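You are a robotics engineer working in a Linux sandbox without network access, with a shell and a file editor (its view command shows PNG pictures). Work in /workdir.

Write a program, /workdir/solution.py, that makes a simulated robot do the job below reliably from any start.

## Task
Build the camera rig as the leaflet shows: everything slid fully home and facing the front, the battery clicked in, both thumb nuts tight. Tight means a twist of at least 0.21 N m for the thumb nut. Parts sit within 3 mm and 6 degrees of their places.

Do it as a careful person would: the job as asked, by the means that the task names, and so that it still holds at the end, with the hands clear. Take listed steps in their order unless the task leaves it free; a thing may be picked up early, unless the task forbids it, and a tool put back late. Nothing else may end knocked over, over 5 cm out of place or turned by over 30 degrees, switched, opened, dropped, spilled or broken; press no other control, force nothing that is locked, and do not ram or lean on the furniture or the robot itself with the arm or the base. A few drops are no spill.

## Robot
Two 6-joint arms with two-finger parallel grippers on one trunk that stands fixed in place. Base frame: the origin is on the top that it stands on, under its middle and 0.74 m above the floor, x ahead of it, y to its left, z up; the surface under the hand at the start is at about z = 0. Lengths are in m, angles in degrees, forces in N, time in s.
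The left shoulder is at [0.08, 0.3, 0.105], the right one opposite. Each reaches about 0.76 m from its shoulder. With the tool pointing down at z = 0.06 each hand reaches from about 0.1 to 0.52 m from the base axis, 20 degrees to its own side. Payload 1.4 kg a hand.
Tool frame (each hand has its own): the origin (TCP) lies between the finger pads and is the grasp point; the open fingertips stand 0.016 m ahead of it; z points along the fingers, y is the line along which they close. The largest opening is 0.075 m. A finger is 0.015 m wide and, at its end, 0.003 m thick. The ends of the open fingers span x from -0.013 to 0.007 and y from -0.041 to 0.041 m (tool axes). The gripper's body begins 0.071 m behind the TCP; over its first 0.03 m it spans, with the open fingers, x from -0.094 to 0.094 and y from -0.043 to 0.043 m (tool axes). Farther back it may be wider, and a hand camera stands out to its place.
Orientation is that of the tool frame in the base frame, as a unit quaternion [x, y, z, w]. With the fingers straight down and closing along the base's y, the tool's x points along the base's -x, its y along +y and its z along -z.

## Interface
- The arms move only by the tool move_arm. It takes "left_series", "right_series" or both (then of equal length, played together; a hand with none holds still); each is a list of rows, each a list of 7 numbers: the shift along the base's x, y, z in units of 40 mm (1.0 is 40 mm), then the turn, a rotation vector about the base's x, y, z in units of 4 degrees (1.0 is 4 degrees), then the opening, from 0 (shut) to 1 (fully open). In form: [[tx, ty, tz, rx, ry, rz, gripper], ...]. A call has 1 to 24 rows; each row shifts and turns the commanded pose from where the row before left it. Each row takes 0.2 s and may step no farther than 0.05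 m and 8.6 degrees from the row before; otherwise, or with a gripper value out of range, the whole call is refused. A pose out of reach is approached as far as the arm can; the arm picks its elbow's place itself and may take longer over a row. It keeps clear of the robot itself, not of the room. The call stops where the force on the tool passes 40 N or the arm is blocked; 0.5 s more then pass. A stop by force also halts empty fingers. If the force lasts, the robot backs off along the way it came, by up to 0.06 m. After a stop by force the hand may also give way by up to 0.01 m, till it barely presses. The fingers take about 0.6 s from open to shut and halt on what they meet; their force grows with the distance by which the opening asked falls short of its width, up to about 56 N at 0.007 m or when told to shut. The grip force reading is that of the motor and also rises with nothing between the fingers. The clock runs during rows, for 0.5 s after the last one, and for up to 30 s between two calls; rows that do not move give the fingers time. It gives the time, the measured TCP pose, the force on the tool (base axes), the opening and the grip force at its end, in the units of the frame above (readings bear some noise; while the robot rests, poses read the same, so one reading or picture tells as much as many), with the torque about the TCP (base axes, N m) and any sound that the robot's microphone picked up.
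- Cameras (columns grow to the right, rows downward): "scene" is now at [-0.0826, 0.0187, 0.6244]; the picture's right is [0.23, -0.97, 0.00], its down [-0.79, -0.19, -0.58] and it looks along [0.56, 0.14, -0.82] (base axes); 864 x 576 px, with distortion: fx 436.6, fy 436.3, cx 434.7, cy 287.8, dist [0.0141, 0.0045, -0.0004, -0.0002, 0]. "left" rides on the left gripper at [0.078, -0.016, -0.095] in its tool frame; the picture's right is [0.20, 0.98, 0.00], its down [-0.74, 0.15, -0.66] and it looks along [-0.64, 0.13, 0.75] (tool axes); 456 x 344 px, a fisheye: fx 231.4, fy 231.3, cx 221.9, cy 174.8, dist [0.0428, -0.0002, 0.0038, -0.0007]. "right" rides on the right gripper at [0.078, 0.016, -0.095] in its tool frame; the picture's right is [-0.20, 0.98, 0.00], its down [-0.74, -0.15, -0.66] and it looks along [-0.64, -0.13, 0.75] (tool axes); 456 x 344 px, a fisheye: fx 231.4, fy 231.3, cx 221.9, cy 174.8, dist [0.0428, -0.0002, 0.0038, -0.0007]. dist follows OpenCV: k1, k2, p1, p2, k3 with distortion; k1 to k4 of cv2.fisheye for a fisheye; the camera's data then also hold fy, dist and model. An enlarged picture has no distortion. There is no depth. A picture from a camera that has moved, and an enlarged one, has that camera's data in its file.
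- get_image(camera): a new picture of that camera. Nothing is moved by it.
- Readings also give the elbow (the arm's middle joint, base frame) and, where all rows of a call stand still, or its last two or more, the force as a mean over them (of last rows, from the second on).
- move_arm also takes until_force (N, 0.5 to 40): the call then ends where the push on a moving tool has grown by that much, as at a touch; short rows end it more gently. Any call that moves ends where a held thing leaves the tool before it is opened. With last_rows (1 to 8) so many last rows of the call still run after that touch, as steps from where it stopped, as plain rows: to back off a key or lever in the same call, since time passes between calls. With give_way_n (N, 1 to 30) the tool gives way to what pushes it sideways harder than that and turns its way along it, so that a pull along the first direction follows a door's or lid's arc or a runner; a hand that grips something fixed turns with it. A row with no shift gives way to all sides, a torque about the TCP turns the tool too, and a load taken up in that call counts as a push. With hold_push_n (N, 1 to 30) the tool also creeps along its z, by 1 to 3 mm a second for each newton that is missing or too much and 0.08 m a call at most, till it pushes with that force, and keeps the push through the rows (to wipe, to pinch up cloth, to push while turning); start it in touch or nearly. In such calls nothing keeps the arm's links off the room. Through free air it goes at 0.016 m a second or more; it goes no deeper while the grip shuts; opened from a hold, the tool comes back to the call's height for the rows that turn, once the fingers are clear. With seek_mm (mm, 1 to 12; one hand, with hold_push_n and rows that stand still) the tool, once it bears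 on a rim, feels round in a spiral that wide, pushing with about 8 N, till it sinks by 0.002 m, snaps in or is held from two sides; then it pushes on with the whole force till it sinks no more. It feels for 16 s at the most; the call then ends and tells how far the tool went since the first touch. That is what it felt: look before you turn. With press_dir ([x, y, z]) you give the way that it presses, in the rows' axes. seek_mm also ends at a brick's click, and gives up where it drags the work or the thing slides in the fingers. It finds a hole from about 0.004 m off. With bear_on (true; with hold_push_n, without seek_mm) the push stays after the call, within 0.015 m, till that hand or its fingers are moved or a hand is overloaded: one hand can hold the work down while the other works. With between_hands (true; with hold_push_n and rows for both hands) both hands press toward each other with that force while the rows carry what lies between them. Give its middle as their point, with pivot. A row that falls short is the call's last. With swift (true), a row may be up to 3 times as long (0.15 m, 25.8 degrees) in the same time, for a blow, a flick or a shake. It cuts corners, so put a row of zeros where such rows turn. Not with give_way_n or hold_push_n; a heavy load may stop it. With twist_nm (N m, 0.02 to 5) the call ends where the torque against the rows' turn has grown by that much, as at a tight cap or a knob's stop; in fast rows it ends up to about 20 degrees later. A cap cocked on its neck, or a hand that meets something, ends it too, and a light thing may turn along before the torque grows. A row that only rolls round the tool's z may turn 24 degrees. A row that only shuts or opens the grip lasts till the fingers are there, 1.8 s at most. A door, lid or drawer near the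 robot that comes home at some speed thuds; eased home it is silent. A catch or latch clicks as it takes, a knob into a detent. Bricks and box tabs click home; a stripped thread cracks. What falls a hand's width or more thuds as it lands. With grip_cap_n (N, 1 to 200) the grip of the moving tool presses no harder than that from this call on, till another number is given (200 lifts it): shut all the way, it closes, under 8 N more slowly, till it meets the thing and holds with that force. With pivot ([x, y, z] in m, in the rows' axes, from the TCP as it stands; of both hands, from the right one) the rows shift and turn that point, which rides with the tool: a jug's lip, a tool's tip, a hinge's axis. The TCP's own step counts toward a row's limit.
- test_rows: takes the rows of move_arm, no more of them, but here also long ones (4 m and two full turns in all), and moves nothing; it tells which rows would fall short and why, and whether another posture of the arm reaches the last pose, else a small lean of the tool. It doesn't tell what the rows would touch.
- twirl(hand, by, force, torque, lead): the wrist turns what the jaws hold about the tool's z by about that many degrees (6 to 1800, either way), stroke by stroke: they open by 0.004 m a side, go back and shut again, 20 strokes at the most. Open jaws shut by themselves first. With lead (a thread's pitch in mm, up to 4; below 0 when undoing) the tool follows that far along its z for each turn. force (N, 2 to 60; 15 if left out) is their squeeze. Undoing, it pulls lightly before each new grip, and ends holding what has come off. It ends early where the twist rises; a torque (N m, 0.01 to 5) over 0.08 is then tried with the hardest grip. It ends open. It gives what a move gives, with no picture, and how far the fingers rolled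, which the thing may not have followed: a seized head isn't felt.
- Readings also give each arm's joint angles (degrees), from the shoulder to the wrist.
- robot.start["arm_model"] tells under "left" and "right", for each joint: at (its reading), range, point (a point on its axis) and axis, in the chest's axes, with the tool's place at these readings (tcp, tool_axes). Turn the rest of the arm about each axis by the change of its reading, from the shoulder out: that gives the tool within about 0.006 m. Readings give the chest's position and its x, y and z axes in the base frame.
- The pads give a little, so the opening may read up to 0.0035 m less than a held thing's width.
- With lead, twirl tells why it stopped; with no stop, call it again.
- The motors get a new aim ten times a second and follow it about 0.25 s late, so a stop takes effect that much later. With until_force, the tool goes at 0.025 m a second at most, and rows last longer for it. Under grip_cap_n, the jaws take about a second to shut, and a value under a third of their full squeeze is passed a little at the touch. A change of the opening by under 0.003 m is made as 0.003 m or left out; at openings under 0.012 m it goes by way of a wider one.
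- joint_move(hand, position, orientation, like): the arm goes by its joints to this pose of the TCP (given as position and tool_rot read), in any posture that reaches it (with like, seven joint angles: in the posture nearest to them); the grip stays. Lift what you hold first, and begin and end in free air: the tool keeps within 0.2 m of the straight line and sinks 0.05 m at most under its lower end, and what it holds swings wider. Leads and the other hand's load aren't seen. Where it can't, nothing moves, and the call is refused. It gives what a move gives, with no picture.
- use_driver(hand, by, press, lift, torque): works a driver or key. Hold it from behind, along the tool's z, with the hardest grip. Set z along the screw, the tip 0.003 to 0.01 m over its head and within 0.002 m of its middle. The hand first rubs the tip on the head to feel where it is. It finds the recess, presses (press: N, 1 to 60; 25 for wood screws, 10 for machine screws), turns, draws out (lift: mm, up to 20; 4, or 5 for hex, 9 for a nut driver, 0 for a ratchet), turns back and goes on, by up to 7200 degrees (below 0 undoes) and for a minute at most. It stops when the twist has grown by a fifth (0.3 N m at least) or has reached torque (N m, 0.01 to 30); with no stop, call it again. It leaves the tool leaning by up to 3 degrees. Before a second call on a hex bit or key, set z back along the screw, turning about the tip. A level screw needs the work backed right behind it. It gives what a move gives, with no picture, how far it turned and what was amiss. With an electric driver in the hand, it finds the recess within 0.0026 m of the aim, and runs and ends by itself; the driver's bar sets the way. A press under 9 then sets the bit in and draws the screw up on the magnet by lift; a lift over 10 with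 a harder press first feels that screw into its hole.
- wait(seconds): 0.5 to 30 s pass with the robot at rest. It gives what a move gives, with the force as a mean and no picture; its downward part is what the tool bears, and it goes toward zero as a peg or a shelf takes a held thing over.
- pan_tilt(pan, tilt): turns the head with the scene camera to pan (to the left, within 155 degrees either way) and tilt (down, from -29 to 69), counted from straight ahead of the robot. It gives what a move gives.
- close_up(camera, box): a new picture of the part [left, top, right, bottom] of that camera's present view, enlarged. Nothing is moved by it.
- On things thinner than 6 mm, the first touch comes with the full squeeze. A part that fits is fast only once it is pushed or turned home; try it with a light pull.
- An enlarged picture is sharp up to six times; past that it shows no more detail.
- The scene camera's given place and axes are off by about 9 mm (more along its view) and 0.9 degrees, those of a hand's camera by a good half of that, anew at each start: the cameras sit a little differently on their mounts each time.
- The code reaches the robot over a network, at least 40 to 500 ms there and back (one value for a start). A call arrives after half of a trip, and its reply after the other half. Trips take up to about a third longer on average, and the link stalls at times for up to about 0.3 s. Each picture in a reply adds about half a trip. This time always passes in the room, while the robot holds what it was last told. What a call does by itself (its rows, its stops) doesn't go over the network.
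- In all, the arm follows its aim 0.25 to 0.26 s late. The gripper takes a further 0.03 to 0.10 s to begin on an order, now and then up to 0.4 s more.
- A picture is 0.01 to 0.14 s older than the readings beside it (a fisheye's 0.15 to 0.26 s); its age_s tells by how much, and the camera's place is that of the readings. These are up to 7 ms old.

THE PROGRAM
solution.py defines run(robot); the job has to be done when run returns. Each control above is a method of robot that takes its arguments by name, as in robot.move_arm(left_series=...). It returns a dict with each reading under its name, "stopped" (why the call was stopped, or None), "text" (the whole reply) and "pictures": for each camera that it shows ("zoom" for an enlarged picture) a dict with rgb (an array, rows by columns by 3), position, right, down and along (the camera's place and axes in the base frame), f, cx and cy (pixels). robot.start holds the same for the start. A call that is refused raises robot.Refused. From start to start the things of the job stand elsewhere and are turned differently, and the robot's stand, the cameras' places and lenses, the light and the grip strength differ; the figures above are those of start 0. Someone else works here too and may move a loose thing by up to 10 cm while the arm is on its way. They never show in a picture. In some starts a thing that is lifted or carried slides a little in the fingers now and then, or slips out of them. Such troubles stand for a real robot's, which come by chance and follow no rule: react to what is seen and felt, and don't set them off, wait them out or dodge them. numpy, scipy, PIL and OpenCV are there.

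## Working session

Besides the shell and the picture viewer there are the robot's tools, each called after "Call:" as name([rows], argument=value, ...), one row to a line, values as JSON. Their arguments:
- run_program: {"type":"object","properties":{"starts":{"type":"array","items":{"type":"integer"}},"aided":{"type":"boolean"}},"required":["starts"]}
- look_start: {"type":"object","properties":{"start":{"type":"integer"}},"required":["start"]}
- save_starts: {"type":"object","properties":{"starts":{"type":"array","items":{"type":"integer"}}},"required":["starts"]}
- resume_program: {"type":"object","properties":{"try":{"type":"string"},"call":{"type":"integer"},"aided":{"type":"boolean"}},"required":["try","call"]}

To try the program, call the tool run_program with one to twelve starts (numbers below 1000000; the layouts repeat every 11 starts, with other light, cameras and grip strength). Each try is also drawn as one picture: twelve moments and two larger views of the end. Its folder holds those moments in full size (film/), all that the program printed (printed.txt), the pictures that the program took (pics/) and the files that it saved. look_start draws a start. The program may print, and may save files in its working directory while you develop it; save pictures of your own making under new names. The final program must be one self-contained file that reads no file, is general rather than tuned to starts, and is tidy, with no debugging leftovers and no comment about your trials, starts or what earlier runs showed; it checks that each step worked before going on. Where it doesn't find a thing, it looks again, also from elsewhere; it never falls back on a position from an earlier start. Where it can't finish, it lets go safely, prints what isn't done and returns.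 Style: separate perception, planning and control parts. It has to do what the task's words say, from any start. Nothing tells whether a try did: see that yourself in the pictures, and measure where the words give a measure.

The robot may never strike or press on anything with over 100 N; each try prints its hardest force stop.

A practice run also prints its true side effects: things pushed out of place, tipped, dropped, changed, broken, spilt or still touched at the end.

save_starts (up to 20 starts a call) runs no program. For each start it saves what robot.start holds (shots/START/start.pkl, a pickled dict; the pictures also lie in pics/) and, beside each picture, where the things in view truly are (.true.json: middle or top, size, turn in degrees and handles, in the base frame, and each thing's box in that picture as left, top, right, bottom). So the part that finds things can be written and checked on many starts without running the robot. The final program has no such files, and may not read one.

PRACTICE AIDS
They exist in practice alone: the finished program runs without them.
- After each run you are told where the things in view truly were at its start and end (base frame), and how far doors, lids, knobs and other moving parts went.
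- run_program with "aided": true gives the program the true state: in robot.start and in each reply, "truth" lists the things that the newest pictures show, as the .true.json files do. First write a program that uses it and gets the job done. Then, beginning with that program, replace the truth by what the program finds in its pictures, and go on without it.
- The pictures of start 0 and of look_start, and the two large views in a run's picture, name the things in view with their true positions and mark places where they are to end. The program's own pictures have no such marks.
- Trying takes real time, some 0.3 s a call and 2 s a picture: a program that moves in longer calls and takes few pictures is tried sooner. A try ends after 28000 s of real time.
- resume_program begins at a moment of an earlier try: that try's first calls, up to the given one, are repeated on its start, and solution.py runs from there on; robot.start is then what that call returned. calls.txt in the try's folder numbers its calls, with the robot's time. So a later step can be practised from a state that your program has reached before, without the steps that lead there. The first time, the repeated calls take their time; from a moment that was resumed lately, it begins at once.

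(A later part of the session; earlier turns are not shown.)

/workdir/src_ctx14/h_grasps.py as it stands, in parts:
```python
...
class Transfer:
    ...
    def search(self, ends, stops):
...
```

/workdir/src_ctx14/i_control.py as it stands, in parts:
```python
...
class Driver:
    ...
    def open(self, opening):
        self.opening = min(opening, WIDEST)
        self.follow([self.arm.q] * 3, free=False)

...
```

```bash
cd /workdir; sed -n 245,480p src/h_grasps.py; grep -E "bar" runs/084_start146/log.txt | head -20 | cut -c1-220
```

```text
def lift_of(arm, kind, T):
    """The shift that takes a thing off the table: far out it also comes nearer, beside an arm's mount it leaves that."""
    for mount in MOUNTS:
        if mount.box_distance(apply(T, MODELS[kind].corners)).min() < 0.01:
            return 0.025 * Z + 0.03 * unit((T[:3, 3] - mount.centre) * [1, 1, 0])
    out = (T[:3, 3] - arm.kinematics.base) * [1, 1, 0]
    far = 0.0 if kind == "filter" else np.clip((np.linalg.norm(out) - 0.5) / 0.1, 0, 1)
    return (0.03 - 0.015 * far) * Z - 0.02 * far * unit(out)


def comfort(arm, tools):
    """The cost of a series of tool poses (first axis), by the room to the joints' ends and to a locked wrist."""
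    q, room = arm.posture_for(tools, rough=True)
    room, locked = room.min(0), np.maximum(0, np.abs(q[..., 4]).max(0) / (25 * DEG) - 2)
    return np.where(room > 2.5 * DEG, 2 * np.maximum(0, 1 - room / (14 * DEG)) ** 2 + locked ** 2, np.inf)


def crowding(gap):
    return 2 * max(0.0, 1 - gap / (10 * MM)) ** 2 if gap > 1.5 * MM else np.inf


class Sites:
    """The costs of some grasps of a thing, for one arm, at some places. Room is checked only on demand."""

    def __init__(self, transfer, arm, paths, way=None):
        """The thing passes the poses of a path and is let go or taken at the last; without a way it is on the table."""
        self.transfer, self.arm, self.paths, self.way = transfer, arm, paths, way
        self.obstacles = transfer.world.obstacles_when_parked(arm, transfer.ignored)
        variants = transfer.variants
        self.costs = np.full((len(paths),) + variants.shape[:2], np.inf, np.float32)
        self.checked = np.zeros(self.costs.shape, bool)
        upright, above = None, None
        for i, path in enumerate(paths):
            if upright is None or not np.allclose(upright, path[-1, 2]):
                upright, above = path[-1, 2], np.nonzero(above_table(arm.hand, path[-1] @ variants))
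            tools = path[[0, -1], None] @ variants[above]
            aside = np.arccos(np.clip(tools[-1, :, :3, 2] @ (-Z if way is None else way), -1, 1))
            self.costs[i][above] = comfort(arm, tools) + transfer.base[above[0]] + aside ** 2 * (0.6 if way is None else 1.0)
        if way is not None:
            self.costs[:, [grasp.skewed or grasp.pinch.weak for grasp in transfer.grasps]] = np.inf
        self.best = self.costs.min(2)

    def check(self, place, grasp):
        """Makes the cost of the cheapest variant a true one; tells whether it already was."""
        index = place, grasp, self.costs[place, grasp].argmin()
        if self.checked[index]:
            return True
        width, tools = self.transfer.grasps[grasp].width(), self.paths[place] @ self.transfer.variants[index[1:]]
        backing = np.array([tools[-1] @ shift(z=-back) for back in (0, 0.015, 0.03)])
        gap = FAR
        for poses, opening in ((backing, min(width + 12 * MM, WIDEST)), (tools, width)):
            q, room = self.arm.posture_for(poses)
            if gap < MM or room.min() < DEG:
                gap = 0.0
            else:
                gap = min(gap, Space(self.arm, self.obstacles, self.transfer.world.wall, opening).clearance(q, 12 * MM).min())
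        self.costs[index] += crowding(gap) + (0 if self.way is None else self.brittleness(tools, self.transfer.grasps[grasp]))
        self.checked[index], self.best[place, grasp] = True, self.costs[place, grasp].min()
        return False

    def brittleness(self, tools, grasp):
        """The cost of some tool poses getting out of reach if the load swings a little between the pads."""
        pads = pose(grasp.pinch.contact())
        swung = np.array([tools @ pads @ turn(Y, side * 5 * DEG) @ inv(pads) for side in SIDES])
        return 1.2 * np.clip(1 - self.arm.posture_for(swung)[1].min() / (6 * DEG), 0, 1)

    def symmetry(self, place, grasp):
        return self.transfer.handling.symmetries[self.costs[place, grasp].argmin()]

    def hold(self, place, grasp):
        return Hold(self.arm, self.transfer.grasps[grasp], self.symmetry(place, grasp))

    def sound(self, count):
        """Up to so many grasps, spread over all costs, that truly fit at the first place."""
        found = np.flatnonzero(np.isfinite(self.best[0]))
        found = found[np.argsort(self.best[0, found])][::len(found) // (8 * count) + 1]
        for grasp in found:
            while np.isfinite(self.best[0, grasp]) and not self.check(0, grasp):
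                pass
        return sorted(found[np.isfinite(self.best[0, found])], key=lambda grasp: self.best[0, grasp])[:count]


class Hold(NamedTuple):
    """An arm's grasp on one of a thing's symmetries."""
    arm: Arm
    grasp: Grasp
    symmetry: np.ndarray

    def tool(self):
        return self.symmetry @ self.grasp.tool


class Leg(NamedTuple):
    """One carry. The thing is picked and brought to a goal, where the other hand may take it, or else to its seat."""
    body: Body
    cost: float
    pick: Hold
    goal: np.ndarray = None
    taker: Hold = None
    seat_symmetry: np.ndarray = None


class Transfer:
    """Finds the cheapest way to carry a thing: put down and taken anew up to twice, or passed from hand to hand."""

    REGRASP, PASS = 2.0, 4.0

    def __init__(self, world, body, grasps=None, awkward=False, ignored=(), shunned=None):
        self.world, self.body, self.handling, self.ignored = world, body, HANDLINGS[body.kind], [body, *ignored]
        self.grasps, self.random = grasps or self.handling.square_grasps(), np.random.default_rng(world.setbacks)
        self.rings = (0.32, 0.5) if awkward else (0.32,)
        if awkward:
            self.grasps = self.grasps + self.handling.awkward_grasps(world.arms, body.pose(), self.random)
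        self.base = np.array([grasp.cost for grasp in self.grasps])
        self.base += min(body.setbacks, 3) * 0.4 * self.random.uniform(size=len(self.grasps))
        self.variants = self.handling.symmetries[None] @ np.array([grasp.tool for grasp in self.grasps])[:, None]
        self.picks, self.stages, self.shunned = self.on_table([body.pose()]), [], shunned

    def on_table(self, poses):
        return [Sites(self, arm, np.array([[pose(lift_of(arm, self.body.kind, T)) @ T, T] for T in poses]))
                for arm in self.world.arms]

    def at_seat(self, joint, host):
        shorts = np.linspace(joint.travel, joint.last_stretch, 2 + int(joint.travel / 25)) * MM
        path = host.pose() @ np.array([joint.entry(0.01)] + [joint.at(short) for short in shorts])
        return [Sites(self, arm, path[None], host.pose()[:3, :3] @ joint.way) for arm in self.world.arms]

    def free_spots(self):
        """Some places among the things where there is room to put one down."""
        world = self.world
        known = ConvexHull(world.on_table).equations
        grid = np.array([(x, y, 0.02) for x in np.arange(-0.2, 0.7, 0.025) for y in np.arange(-0.8, 0.8, 0.025)])
        grid = grid[(grid[:, :2] @ known[:, :2].T + known[:, 2]).max(1) < 0.02]
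        gaps = [other.model.box_distance(apply(inv(other.pose()), grid)) for other in world.bodies if other is not self.body]
        gaps.append(np.linalg.norm(grid, axis=1) - 0.06)
        if self.shunned is not None:
            gaps.append(np.linalg.norm(grid - self.shunned, axis=1) - 0.15)
        gaps = np.min(gaps, axis=0) - self.body.model.radius
        reaches = np.array([np.linalg.norm(grid - arm.kinematics.base, axis=1) for arm in world.arms])
        spots = []
        for stretch in (*[np.abs(reach - ring) for reach in reaches for ring in self.rings], np.abs(reaches.max(0) - 0.3)):
            worth = np.where((gaps > 0.012) & (reaches.min(0) > 0.17), np.minimum(gaps, 0.07) - 0.4 * stretch, -np.inf)
            for _ in range(3):
                if np.isfinite(worth.max()):
                    spots.append(grid[worth.argmax()])
                    worth[np.linalg.norm(grid - spots[-1], axis=1) < 0.08] = -np.inf
        return np.unique(np.array(spots).reshape(-1, 3), axis=0)

    def add_stages(self, rests, height=0.0):
        poses = []
        for rotation in rests:
            T = rest(self.body.kind, rotation)
            yaws = range(0, 1 if abs(T[2, :3] @ self.handling.round) > 0.9 else 360, 15)
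            poses += [flat_pose(x, y, yaw * DEG, height) @ T for x, y, _ in self.free_spots() for yaw in yaws]
        self.stages = self.on_table(poses) if poses else []

    def cheapest(self, ends, stops):
        """The cost and the sites of the best chain by the costs as they stand."""
        onward, resting = [np.array([sites.best.min(0) for sites in ends])], []
        middle = np.array([sites.best for sites in self.stages]) if stops else None
        for _ in range(stops):
            resting.append(middle + onward[-1][:, None])
            onward.append((middle + resting[-1].min((0, 2))[:, None]).min(1) + self.REGRASP)
        totals = np.array([sites.best[0] for sites in self.picks]) + np.array(onward)
        count, arm, grasp = np.unravel_index(totals.argmin(), totals.shape)
        chain = [(self.picks[arm], 0, grasp)]
        for costs in resting[:count][::-1]:
            place = (middle[arm, :, grasp] + costs.min((0, 2))).argmin()
            chain.append((self.stages[arm], place, grasp))
            arm, grasp = np.unravel_index(costs[:, place].argmin(), costs[:, place].shape)
            chain.append((self.stages[arm], place, grasp))
        return totals.min(), chain + [(ends[arm], ends[arm].best[:, grasp].argmin(), grasp)]

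    def search(self, ends, stops):
        for _ in range(1500):
            cost, chain = self.cheapest(ends, stops)
            if not np.isfinite(cost):
                break
            if all([sites.check(place, grasp) for sites, place, grasp in chain]):
                (pick, _, grasp), (sites, place, _) = chain[:2]
                leg = Leg(self.body, cost, pick.hold(0, grasp))
                if sites in self.stages:
                    return leg._replace(goal=sites.paths[place, -1] @ sites.symmetry(place, grasp))
                return leg._replace(seat_symmetry=sites.symmetry(place, grasp))
        return None

    def least(self, ends):
        """The cost of the cheapest single site."""
        while True:
            sites = min(ends, key=lambda sites: sites.best.min())
            place, grasp = np.unravel_index(sites.best.argmin(), sites.best.shape)
            if not np.isfinite(sites.best[place, grasp]) or sites.check(place, grasp):
                return sites.best[place, grasp]

    def from_hand_to_hand(self, seats):
        options = []
        for pick, seat in zip(self.picks, seats[::-1]):
            symmetries = self.handling.symmetries[::len(self.handling.symmetries) // 8 + 1]
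            options += [(pick.best[0, first] + seat.best[0, second] + self.PASS, pick.hold(0, first),
                         Hold(seat.arm, self.grasps[second], symmetry), seat.symmetry(0, second))
                        for first, second, symmetry in itertools.product(pick.sound(80), seat.sound(25), symmetries)
                        if self.grasps[second].pinch.down is None]
        for cost, giver, taker, seat_symmetry in sorted(options, key=lambda option: option[0]):
            goal = meeting_place(self.world, self.body, giver, taker, self.random) if hands_agree(giver, taker) else None
            if goal is not None:
                return Leg(self.body, cost, giver, goal, taker, seat_symmetry)
        return None

    def to_seat(self, joint, host):
        seats = self.at_seat(joint, host)
        leg, bound = self.search(seats, 0), self.least(self.picks) + self.least(seats)
        if np.isfinite(bound) and (leg is None or leg.cost > bound + self.REGRASP + 0.5):
            self.add_stages(self.handling.rests)
            leg = self.search(seats, 2 if self.stages else 0)
        if np.isfinite(bound) and leg is None:
            leg = self.from_hand_to_hand(seats)
        if np.isfinite(bound) and leg is None:
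            self.add_stages(resting_turns(self.body.kind)[:4])
            leg = self.search(seats, 2 if self.stages else 0)
        return leg

    def aside(self):
        self.add_stages(self.handling.rests)
        return self.search(self.stages, 0) if self.stages else None


PASSING_ROOM = 8 * MM


def hands_agree(giver, taker):
    """Whether one hand can come up to a thing and the other leave it without meeting."""
    between_tools = inv(giver.grasp.tool) @ taker.tool()
    if between_tools[2, 2] > 0.5:
        return False
    for holder, comer, T in ((giver, taker, between_tools), (taker, giver, inv(between_tools))):
12   search scene missing ['holder', 'filter', 'camera', 'battery', 'hood', 'grip', 'grip', 'bar', 'nut', 'nut', 'light', 'microphone', 'windshield'] cpu 5
54   trials s bar [F61/75 g0.22 f0.29 e-85]
55   trials s bar [R12/164 g0.22 f0.83 e24] [F61/75 g0.21 f0.27 e-91]
55   accept bar F21/180 cert 16 [0.34 0.29 0.01]
60      see l bar 0.75 1210mm [0.1 -3.0 3.6 -0.3 0.6 0.6] 
60   bear_out bar ok
74      see l bar 1.06 326mm [-0.1 0.3 0.1 -0.0 0.0 0.0] 
398 ===== top bar cpu 79 17:47:35
398   plan_leg bar l(45, -16, 7.5)30deg cost 1.9 seat
400      see l bar 0.80 1447mm [-0.1 -0.7 -0.5 -0.3 -0.0 -0.0] 
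402      see l bar 0.69 1393mm [-0.9 -0.5 0.1 -0.3 -0.1 0.1] 
404      see l bar 0.73 1337mm [1.4 0.3 0.0 -0.5 0.0 -0.0] 
408 TROUBLE the fingers have missed the bar
408 ===== top bar cpu 80 17:47:51
411   plan_leg bar l(45, -16, 7.5)30deg cost 2.4 seat
413      see l bar 0.79 1436mm [0.1 -0.6 -0.2 -0.3 -0.0 -0.1] 
415      see l bar 0.69 1400mm [-0.8 -0.6 0.1 -0.2 -0.1 0.2] 
417      see l bar 0.68 1360mm [-0.3 0.2 -0.1 -0.6 -0.1 -0.1] 
421 TROUBLE the fingers have missed the bar
421 ===== top bar cpu 81 17:48:09
```

```bash
cd /workdir; python3 - <<'E'
import glob,re,collections,numpy as np
S=collections.defaultdict(list)
for f in glob.glob('runs/084_start*/log.txt')+glob.glob('runs/078_start*/log.txt'):
    kind=None
    for l in open(f):
        m=re.search(r'plan_leg (\w+)',l)
        if m: kind=m[1]; continue
        m=re.search(r'see [lr] (\w+) ([\d.]+) ',l)
        if m and m[1]==kind:
            if not('146' in f and kind=='bar'): S[kind].append(float(m[2]))
            kind=None
for k,v in S.items(): print(k,len(v),np.round(np.percentile(v,[0,5,20,50,90]),2))
E
sed -n 480,607p src/h_grasps.py
```

```text
camera 36 [0.86 0.91 0.98 1.04 1.12]
battery 36 [0.36 0.82 0.93 1.03 1.12]
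hood 40 [0.82 0.83 0.9  1.02 1.29]
grip 54 [0.75 0.79 0.87 0.96 1.1 ]
bar 35 [0.67 0.91 0.96 1.05 1.15]
nut 42 [0.8  0.84 0.92 1.02 1.17]
light 37 [0.86 0.88 0.95 1.02 1.17]
microphone 35 [0.81 0.91 0.98 1.04 1.12]
filter 32 [0.46 0.48 0.52 0.74 1.01]
windshield 26 [0.97 0.98 1.02 1.12 1.27]
    for holder, comer, T in ((giver, taker, between_tools), (taker, giver, inv(between_tools))):
        opening = min(comer.grasp.width() + PASSING_ROOM, WIDEST)
        points = np.vstack([finger_points(opening, 5 * MM), PALMS[comer.arm.hand].skin(14 * MM).reshape(-1, 3)])
        for back, gap in ((0, 3.5 * MM), (0.025, 8 * MM), (0.05, 0.018)):
            for model, local in holder.arm.hand_pieces(holder.grasp.width()):
                if distance_field(model, local)(apply(T, points - back * Z), gap).min() < gap:
                    return False
    return True


def meeting_place(world, body, giver, taker, random):
    """A pose in free air at which both hands can hold a thing."""
    places = np.tile(np.eye(4), (5000, 1, 1))
    places[:, :3, :3] = Rotation.from_quat(random.normal(size=(len(places), 4))).as_matrix()
    places[:, :3, 3] = random.uniform((0.15, -0.2, 0.15), (0.45, 0.2, 0.4), (len(places), 3))
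    backing = np.array([shift(z=-back) for back in (0, 0.05)])[:, None]
    tools = [places @ giver.grasp.tool @ backing, places @ taker.tool() @ backing]
    costs = comfort(giver.arm, tools[0]) + comfort(taker.arm, tools[1]) + places[:, 2, 3]
    for i in np.argsort(costs)[:min(25, (costs < 1.5).sum())]:
        postures = [hold.arm.posture_for(poses[:, i])[0] for hold, poses in zip((giver, taker), tools)]
        gaps = []
        for hold, q, other, other_q in zip((giver, taker), postures, (taker, giver), postures[::-1]):
            model, local = other.arm.link_piece(other_q[0])
            obstacles = world.things([body]) + [(model, other.arm.true_tool(other_q[0]) @ local)]
            gaps.append(Space(hold.arm, obstacles, world.wall, WIDEST).clearance(q).min())
        if min(gaps) > 0.035:
            return places[i]
    return None


def plan_leg(world, body, joint, host):
    """The next carry toward fitting a thing; it may be that of another thing which is in the way."""
    tight, transfer = 3.0, Transfer(world, body)
    leg = transfer.to_seat(joint, host) if transfer.least(transfer.picks) < tight else None
    if leg is not None:
        return leg
    transfer = Transfer(world, body, awkward=True)
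    cost = transfer.least(transfer.picks)
    if cost > tight:
        others = [other for other in world.loose() if other is not body]
        for other in sorted(others, key=lambda other: np.linalg.norm(other.centre() - body.centre()))[:3]:
            freed = Transfer(world, body, transfer.grasps, ignored=[other])
            if freed.least(freed.picks) + 1 < cost:
                leg = Transfer(world, other, awkward=True, shunned=body.centre()).aside()
                if leg is not None:
                    return leg
    return transfer.to_seat(joint, host)


def plan_regrasp(world, body, joint, host):
    """A hold on a thing that is on its host but not yet home."""
    transfer = Transfer(world, body)
    seats = transfer.at_seat(joint, host)
    if not np.isfinite(transfer.least(seats)):
        return None
    sites = min(seats, key=lambda sites: sites.best.min())
    return sites.hold(0, sites.best[0].argmin())


def plan_set_down(world, arm, any_way, height):
    """A pose on the table, upright or in any way, so high above which an arm can bring its load as it holds it now."""
    body = arm.load
    transfer = Transfer(world, body, [body.grasp._replace(tool=inv(body.local))])
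    transfer.rings = (0.32, 0.5)
    if body.kind == "filter" and not any_way:
        transfer.stages = transfer.on_table([shift(z=height) @ world.the("holder").pose() @ IN_HOLDER])
    else:
        transfer.add_stages(resting_turns(body.kind) if any_way else transfer.handling.rests, height)
    sites = [sites for sites in transfer.stages if sites.arm is arm]
    if not sites or not np.isfinite(transfer.least(sites)):
        return None
    place = sites[0].best[:, 0].argmin()
    return shift(z=-height) @ sites[0].paths[place, -1] @ sites[0].symmetry(place, 0)


FINGERTIP = np.array([1.75, 0, 16]) * MM


def plan_press(world, body, point, onward):
    """An arm, the turn of its tool and a way near straight down, for the shut fingers to press on a point.

    The arm is to yield the least, and the push is to lean a little onward, where the thing is backed.
    """
    turns = [rot(rot(Z * toward * DEG) @ Y * lean * DEG) @ rot(Z * roll * DEG) @ rot(math.pi * Y)
             for lean in np.arange(0, 50, 2.5) for toward in range(0, 360 if lean else 1, 15) for roll in range(0, 360, 15)]
    tools = np.array([pose(point, rotation) @ pose(-FINGERTIP) for rotation in turns])
    paths = np.array([shift(z=-0.012) @ tools, shift(z=0.012) @ tools])
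    options = []
    for arm, slant in itertools.product(world.arms, (0.0, 0.06, 0.12)):
        q = arm.posture_for(tools)[0]
        way = 0.07 * onward + slant * unit((point - arm.kinematics.base) * [1, 1, 0]) - Z
        joints, axes, _ = arm.kinematics.chain(q + arm.links.bends(q))
        gives = 40 * np.cross(axes, point - joints) @ way / Kinematics.STIFFNESS
        gaps = np.linalg.norm((arm.kinematics.tool(q + gives) - arm.kinematics.tool(q))[:, :3, 3], axis=1)
        excess = np.maximum(0, np.maximum(q + gives - arm.kinematics.high, arm.kinematics.low - q - gives)).max(1)
        costs = 0.2 * comfort(arm, paths) + gaps / 0.03 + np.abs(gives[:, 3:]).sum(1) / (30 * DEG) + excess / (2 * DEG) + 15 * slant
        space = Space(arm, world.obstacles_when_parked(arm, [body]), world.wall, 0.0)
        order = np.argsort(costs)[:np.isfinite(costs).sum()]
        free = (i for i in order if space.clearance(q[i:i + 1] + [0, DEG, 0, 0, 0, 0], 0.01)[0] > 5 * MM)
        options += [(costs[i], arm, tools[i, :3, :3], way) for i in itertools.islice(free, 1)]
    return min(options, key=lambda option: option[0])[1:] if options else None


STROKE_OPENING = 0.046


def plan_stroke(world, nut, axis):
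    """An arm, a grasp, and the falling angles about an axis of the longest good stroke round a nut."""
    angles = -np.arange(0, 720, 6) * DEG
    turns = np.array([axis @ turn(Z, angle) for angle in angles[:60]])
    options = []
    for arm in world.arms:
        space = Space(arm, world.obstacles_when_parked(arm, [nut]), world.wall, STROKE_OPENING)
        for grasp in HANDLINGS["nut"].square_grasps():
            lean = math.acos(np.clip(-grasp.tool[2, 2], -1, 1)) / DEG
            if lean > 70 or grasp.tool[0, 1] < 0:
                continue
            q, room = arm.posture_for(np.array([turns, shift(z=-8 * MM) @ turns]) @ grasp.tool)
            fits, gaps = (room.min(0) > 6 * DEG) & (np.abs(q[0, :, 4]) < 65 * DEG), np.full(len(turns), -FAR)
            if fits.any():
                gaps[fits] = space.clearance(q[1, fits], 0.01)
            for gap, penalty in ((2 * MM, 0), (0.5 * MM, 25), (-1.5 * MM, 90)):
                runs, count = ndimage.label(np.tile(gaps > gap, 2))
                run = max((np.flatnonzero(runs == i + 1) for i in range(count)), key=len, default=[])
                run = run[max(0, len(run) - 26) // 2:][:26]
                if len(run) > 4:
                    options.append((6 * len(run) - 1.5 * lean - penalty, arm, grasp, angles[run]))
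    return max(options, key=lambda option: option[0])[1:] if options else None
```

```bash
cd /workdir; grep -E "=====|plan_leg|TROUBLE|overlook|reach|SEND" runs/084_start152/log.txt | awk '/===== microphone/{p=1} /===== filter/{p=0} p' | cut -c1-230; grep -n "class Space" -A62 src/g_paths.py; cat src/h_looks.py
```

```text
1012 ===== microphone cpu 125 18:20:21
1012   plan_leg microphone l(0, -31, 34)60deg cost 3.6 seat
1015   overlook True
1020    text: left hand out of reach, approached as far as the arm can: row 3 (row 3: the arm would meet the robot's body; short by 0.005 m and 0.0 degrees)
1021    text: left hand out of reach, approached as far as the arm can: row 1 (row 1: the arm would meet the robot's body; short by 0.005 m and 0.0 degrees)
1022    text: left hand out of reach, approached as far as the arm can: row 1 (row 1: the arm would meet the robot's body; short by 0.006 m and 0.0 degrees)
1023    text: left hand out of reach, approached as far as the arm can: row 1 (row 1: the arm would meet the robot's body; short by 0.01 m and 0.0 degrees)
1024    text: left hand out of reach, approached as far as the arm can: row 1 (row 1: the arm would meet the robot's body; short by 0.019 m and 0.0 degrees)
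1025    text: left hand out of reach, approached as far as the arm can: row 1 (row 1: the arm would meet the robot's body; short by 0.024 m and 0.0 degrees)
1026    text: left hand out of reach, approached as far as the arm can: row 1 (row 1: the arm would meet the robot's body; short by 0.03 m and 1.0 degrees)
1026 TROUBLE the fingers do not get to the microphone
1026 ===== microphone cpu 126 18:20:34
1027    text: left hand out of reach, approached as far as the arm can: row 1 (row 1: the arm would meet the robot's body; short by 0.014 m and 1.0 degrees)
1027   plan_leg microphone l(0, -31, 34)60deg cost 4.4 seat
1028    text: left hand out of reach, approached as far as the arm can: row 1 (row 1: the arm would meet the robot's body; short by 0.005 m and 1.0 degrees)
1030 TROUBLE the left arm has met something
1030 ===== microphone cpu 126 18:20:36
1031   plan_leg microphone l(0, -31, 34)60deg cost 4.3 seat
1033   overlook True
1038    text: left hand out of reach, approached as far as the arm can: row 3 (row 3: the arm would meet the robot's body; short by 0.005 m and 0.0 degrees)
1039    text: left hand out of reach, approached as far as the arm can: row 1 (row 1: the arm would meet the robot's body; short by 0.005 m and 0.0 degrees)
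1040    text: left hand out of reach, approached as far as the arm can: row 1 (row 1: the arm would meet the robot's body; short by 0.006 m and 0.0 degrees)
1040 TROUBLE the fingers do not get to the microphone
1040 ===== microphone cpu 127 18:20:44
1041   plan_leg microphone l(0, -31, 34)60deg cost 5.4 seat
1043   overlook True
1048    text: left hand out of reach, approached as far as the arm can: row 3 (row 3: the arm would meet the robot's body; short by 0.004 m and 0.0 degrees)
1049    text: left hand out of reach, approached as far as the arm can: row 1 (row 1: the arm would meet the robot's body; short by 0.005 m and 0.0 degrees)
1050    text: left hand out of reach, approached as far as the arm can: row 1 (row 1: the arm would meet the robot's body; short by 0.006 m and 0.0 degrees)
1052    text: left hand out of reach, approached as far as the arm can: row 1 (row 1: the arm would meet the robot's body; short by 0.006 m and 1.0 degrees)
1053    text: left hand out of reach, approached as far as the arm can: row 1 (row 1: the arm would meet the robot's body; short by 0.01 m and 2.0 degrees)
1054    text: left hand out of reach, approached as far as the arm can: row 1 (row 1: the arm would meet the robot's body; short by 0.011 m and 2.0 degrees)
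1054   reach [2.4 0.4 -1.9 -0.0 0.2 -0.4]
35:class Space:
36-    """Tells how far an arm, with a given opening and load, stays from everything else."""
37-
38-    def __init__(self, arm, obstacles, wall, opening, load=None):
39-        self.arm, self.wall = arm, wall
40-        self.obstacles = [(distance_field(model, T), apply(T, model.centre), model.radius) for model, T in obstacles]
41-        parts = [(finger.skin(7 * MM) + side * opening / 2 * Y, 0.0) for side, finger in zip(SIDES, FINGERS)]
42-        parts.append((PALMS[arm.hand].skin(14 * MM), 4 * MM))
43-        if load is not None:
44-            parts.append((apply(load[1], load[0].skin(7 * MM)), 0.0))
45-        self.points = np.vstack([points for points, _ in parts])
46-        self.pads = np.concatenate([np.full(len(points), pad) for points, pad in parts])
47-        self.centres = (self.points.min(1) + self.points.max(1)) / 2
48-        self.radii = np.linalg.norm(self.points - self.centres[:, None], axis=2).max(1) + self.pads
49-        counts = (0, 6, 2, 6, 2, 2)
50-        self.bead_limb = np.repeat(np.arange(6), counts)
51-        self.bead_share = np.concatenate([(np.arange(n) + 1) / n for n in counts if n])[:, None]
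52-        self.bead_radii = Kinematics.LIMB_RADII[self.bead_limb] + 5 * MM
53-
54-    def narrow(self, gaps, tools, centres, distance, padding=1.0):
55-        """Lowers the gaps to those that the hand and its load leave to a distance field; a plane needs no padding."""
56-        rough = distance(centres, gaps.max() + self.radii) - self.radii
57-        postures, groups = np.nonzero(rough < gaps[:, None])
58-        if len(postures):
59-            points = self.points[groups] @ tools[postures, :3, :3].transpose(0, 2, 1) + tools[postures, None, :3, 3]
60-            np.minimum.at(gaps, postures, distance(points, gaps.max() + 4 * MM).min(1) - padding * self.pads[groups])
61-
62-    def height(self, q):
63-        """About how far the hand and its load stay above the table."""
64-        tools = self.arm.true_tool(q)
65-        return (tools[:, 2, :3] @ self.centres.T - 0.5 * self.radii).min(1) + tools[:, 2, 3]
66-
67-    def clearance(self, q, far=FAR):
68-        """The smallest gap in each posture (n, 6), or `far` where it is wider."""
69-        tools, read = self.arm.true_tool(q), self.arm.kinematics.tool(q)
70-        centres, read_centres = [self.centres @ T[:, :3, :3].transpose(0, 2, 1) + T[:, None, :3, 3] for T in (tools, read)]
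71-        limbs = self.arm.kinematics.limbs(q)
72-        beads = limbs[:, self.bead_limb, 0] * (1 - self.bead_share) + limbs[:, self.bead_limb, 1] * self.bead_share
73-        everything = np.concatenate([beads, centres], 1).reshape(-1, 3)
74-        low, high = everything.min(0), everything.max(0)
75-        fields = [lambda points, _: points[..., 2], lambda points, _: points @ self.wall[:3] + self.wall[3]]
76-        fields += [field for field, middle, radius in self.obstacles
77-                   if np.linalg.norm(middle - np.clip(middle, low, high)) < radius + far + 0.06]
78-        gaps = np.full(len(q), far)
79-        for distance in fields:
80-            np.minimum(gaps, (distance(beads, far + 0.06) - self.bead_radii).min(1), out=gaps)
81-            self.narrow(gaps, tools, centres, distance, distance is not fields[0])
82-        for zone in KEEP_OUT:
83-            self.narrow(gaps, read, read_centres, distance_field(zone, np.eye(4)))
84-        for limb in (0, 1):
85-            start, along = limbs[:, None, limb, 0], limbs[:, None, limb, 1] - limbs[:, None, limb, 0]
86-            share = np.clip(((centres - start) * along).sum(2) / (along * along).sum(2), 0, 1)[..., None]
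87-            own = np.linalg.norm(centres - start - share * along, axis=2) - Kinematics.LIMB_RADII[limb]
88-            np.minimum(gaps, (own - 0.7 * self.radii).min(1), out=gaps)
89-        return gaps
90-
91-
92-class Router:
93-    """Finds a way between two postures that keeps a gap to everything and a height above the table."""
94-
95-    def __init__(self, space, start, goal, wanted, height):
96-        self.space, self.kinematics, self.wanted, self.height = space, space.arm.kinematics, wanted, height
97-        self.ends = np.array([start, goal])


# =====================================================================================
# Planning: where to look from
# =====================================================================================

def plan_lookout(world, arms, points, weights, distance, gap, subject=None, earlier=()):
    """An arm, and a posture high in free air, from which its camera sees the most of some points.

    They are best seen from about the given distance, and not from the side of an earlier eye.
    """
    random, options = np.random.default_rng([world.setbacks, len(earlier), len(points)]), []
    heaviest = np.argsort(-weights)[:120]
    points, weights = points[heaviest], weights[heaviest] / weights[heaviest].sum()
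    middle = weights @ points
    for arm in arms:
        limits = np.array([110, 180, 180, 180, 50, 110]) * DEG
        low, high = np.maximum(arm.kinematics.low + 10 * DEG, -limits), np.minimum(arm.kinematics.high - 10 * DEG, limits)
        q = random.uniform(low, high, (40000, 6))
        tools = arm.true_tool(q)
        fits = (tools[:, 2, 3] > 0.15) & (tools[:, 2, 3] < 0.35) & (tools[:, 2, 2] < 0) & (arm.kinematics.outreach(q) > 0.12)
        q, tools = q[fits], tools[fits]
        cameras = tools @ arm.camera.local
        ways = points - cameras[:, None, :3, 3]
        lengths = np.linalg.norm(ways, axis=2)
        ways /= lengths[..., None]
        ahead = unit(cameras[:, :3, 2] - 0.15 * cameras[:, :3, 1])
        worth = np.clip(((ways @ ahead[..., None])[..., 0] - 0.78) / 0.1, 0, 1) * (ways[..., 2] < -0.45) * (ways[..., 2] > -0.97)
        worth *= weights / (1 + (lengths / distance) ** 4)
        for eye in earlier:
            worth *= np.clip(np.linalg.norm(unit(cameras[:, :3, 3] - middle) - unit(eye - middle), axis=1) / 0.7, 0.05, 1)[:, None]
        worth /= (1 + 0.3 * stride(arm.q, q))[:, None]
        space = Space(arm, world.obstacles_when_parked(arm, []), world.wall, WIDEST)
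        best = np.argsort(-worth.sum(1))[:400]
        best = best[space.height(q[best]) > 0.15][:200]
        screens = [(body.model, body.pose()) for body in world.known() if body is not subject] + [(POLE, np.eye(4))]
        for i in best[space.clearance(q[best], gap + MM) > gap][:20] if len(best) else ():
            fingers = [(model, tools[i] @ local) for model, local in arm.hand_pieces(WIDEST)[:2]]
            options.append((worth[i] @ unhidden(screens + fingers, cameras[i, :3, 3], points), arm, q[i]))
    return [option[1:] for option in sorted(options, key=lambda option: -option[0]) if option[0] > 0]


def plan_overlook(space, tool):
    """A posture above a tool's pose, clear of the things on the table if that can be had."""
    arm = space.arm
    inward = unit((arm.kinematics.base - tool[:3, 3]) * [1, 1, 0])
    rise = max(0.0, 0.125 - space.height(arm.posture_for(tool[None])[0])[0])
    postures, costs = [], []
    for share, nearer in itertools.product((1.0, 0.7, 0.4, 0.0), (0.0, 0.04, 0.08)):
        q = arm.posture_for(pose(share * rise * Z + nearer * inward) @ tool)[0]
        postures.append(np.clip(q, arm.kinematics.low + 4 * DEG, arm.kinematics.high - 4 * DEG))
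        costs.append(0.05 * (1 - share) + 0.2 * nearer + 0.2 * stride(q, postures[-1]) + 0.3 * max(0.0, 35 * DEG - q[2]))
    postures = np.array(postures)
    return postures[(np.array(costs) - 3 * space.clearance(postures, 0.025)).argmin()]
```

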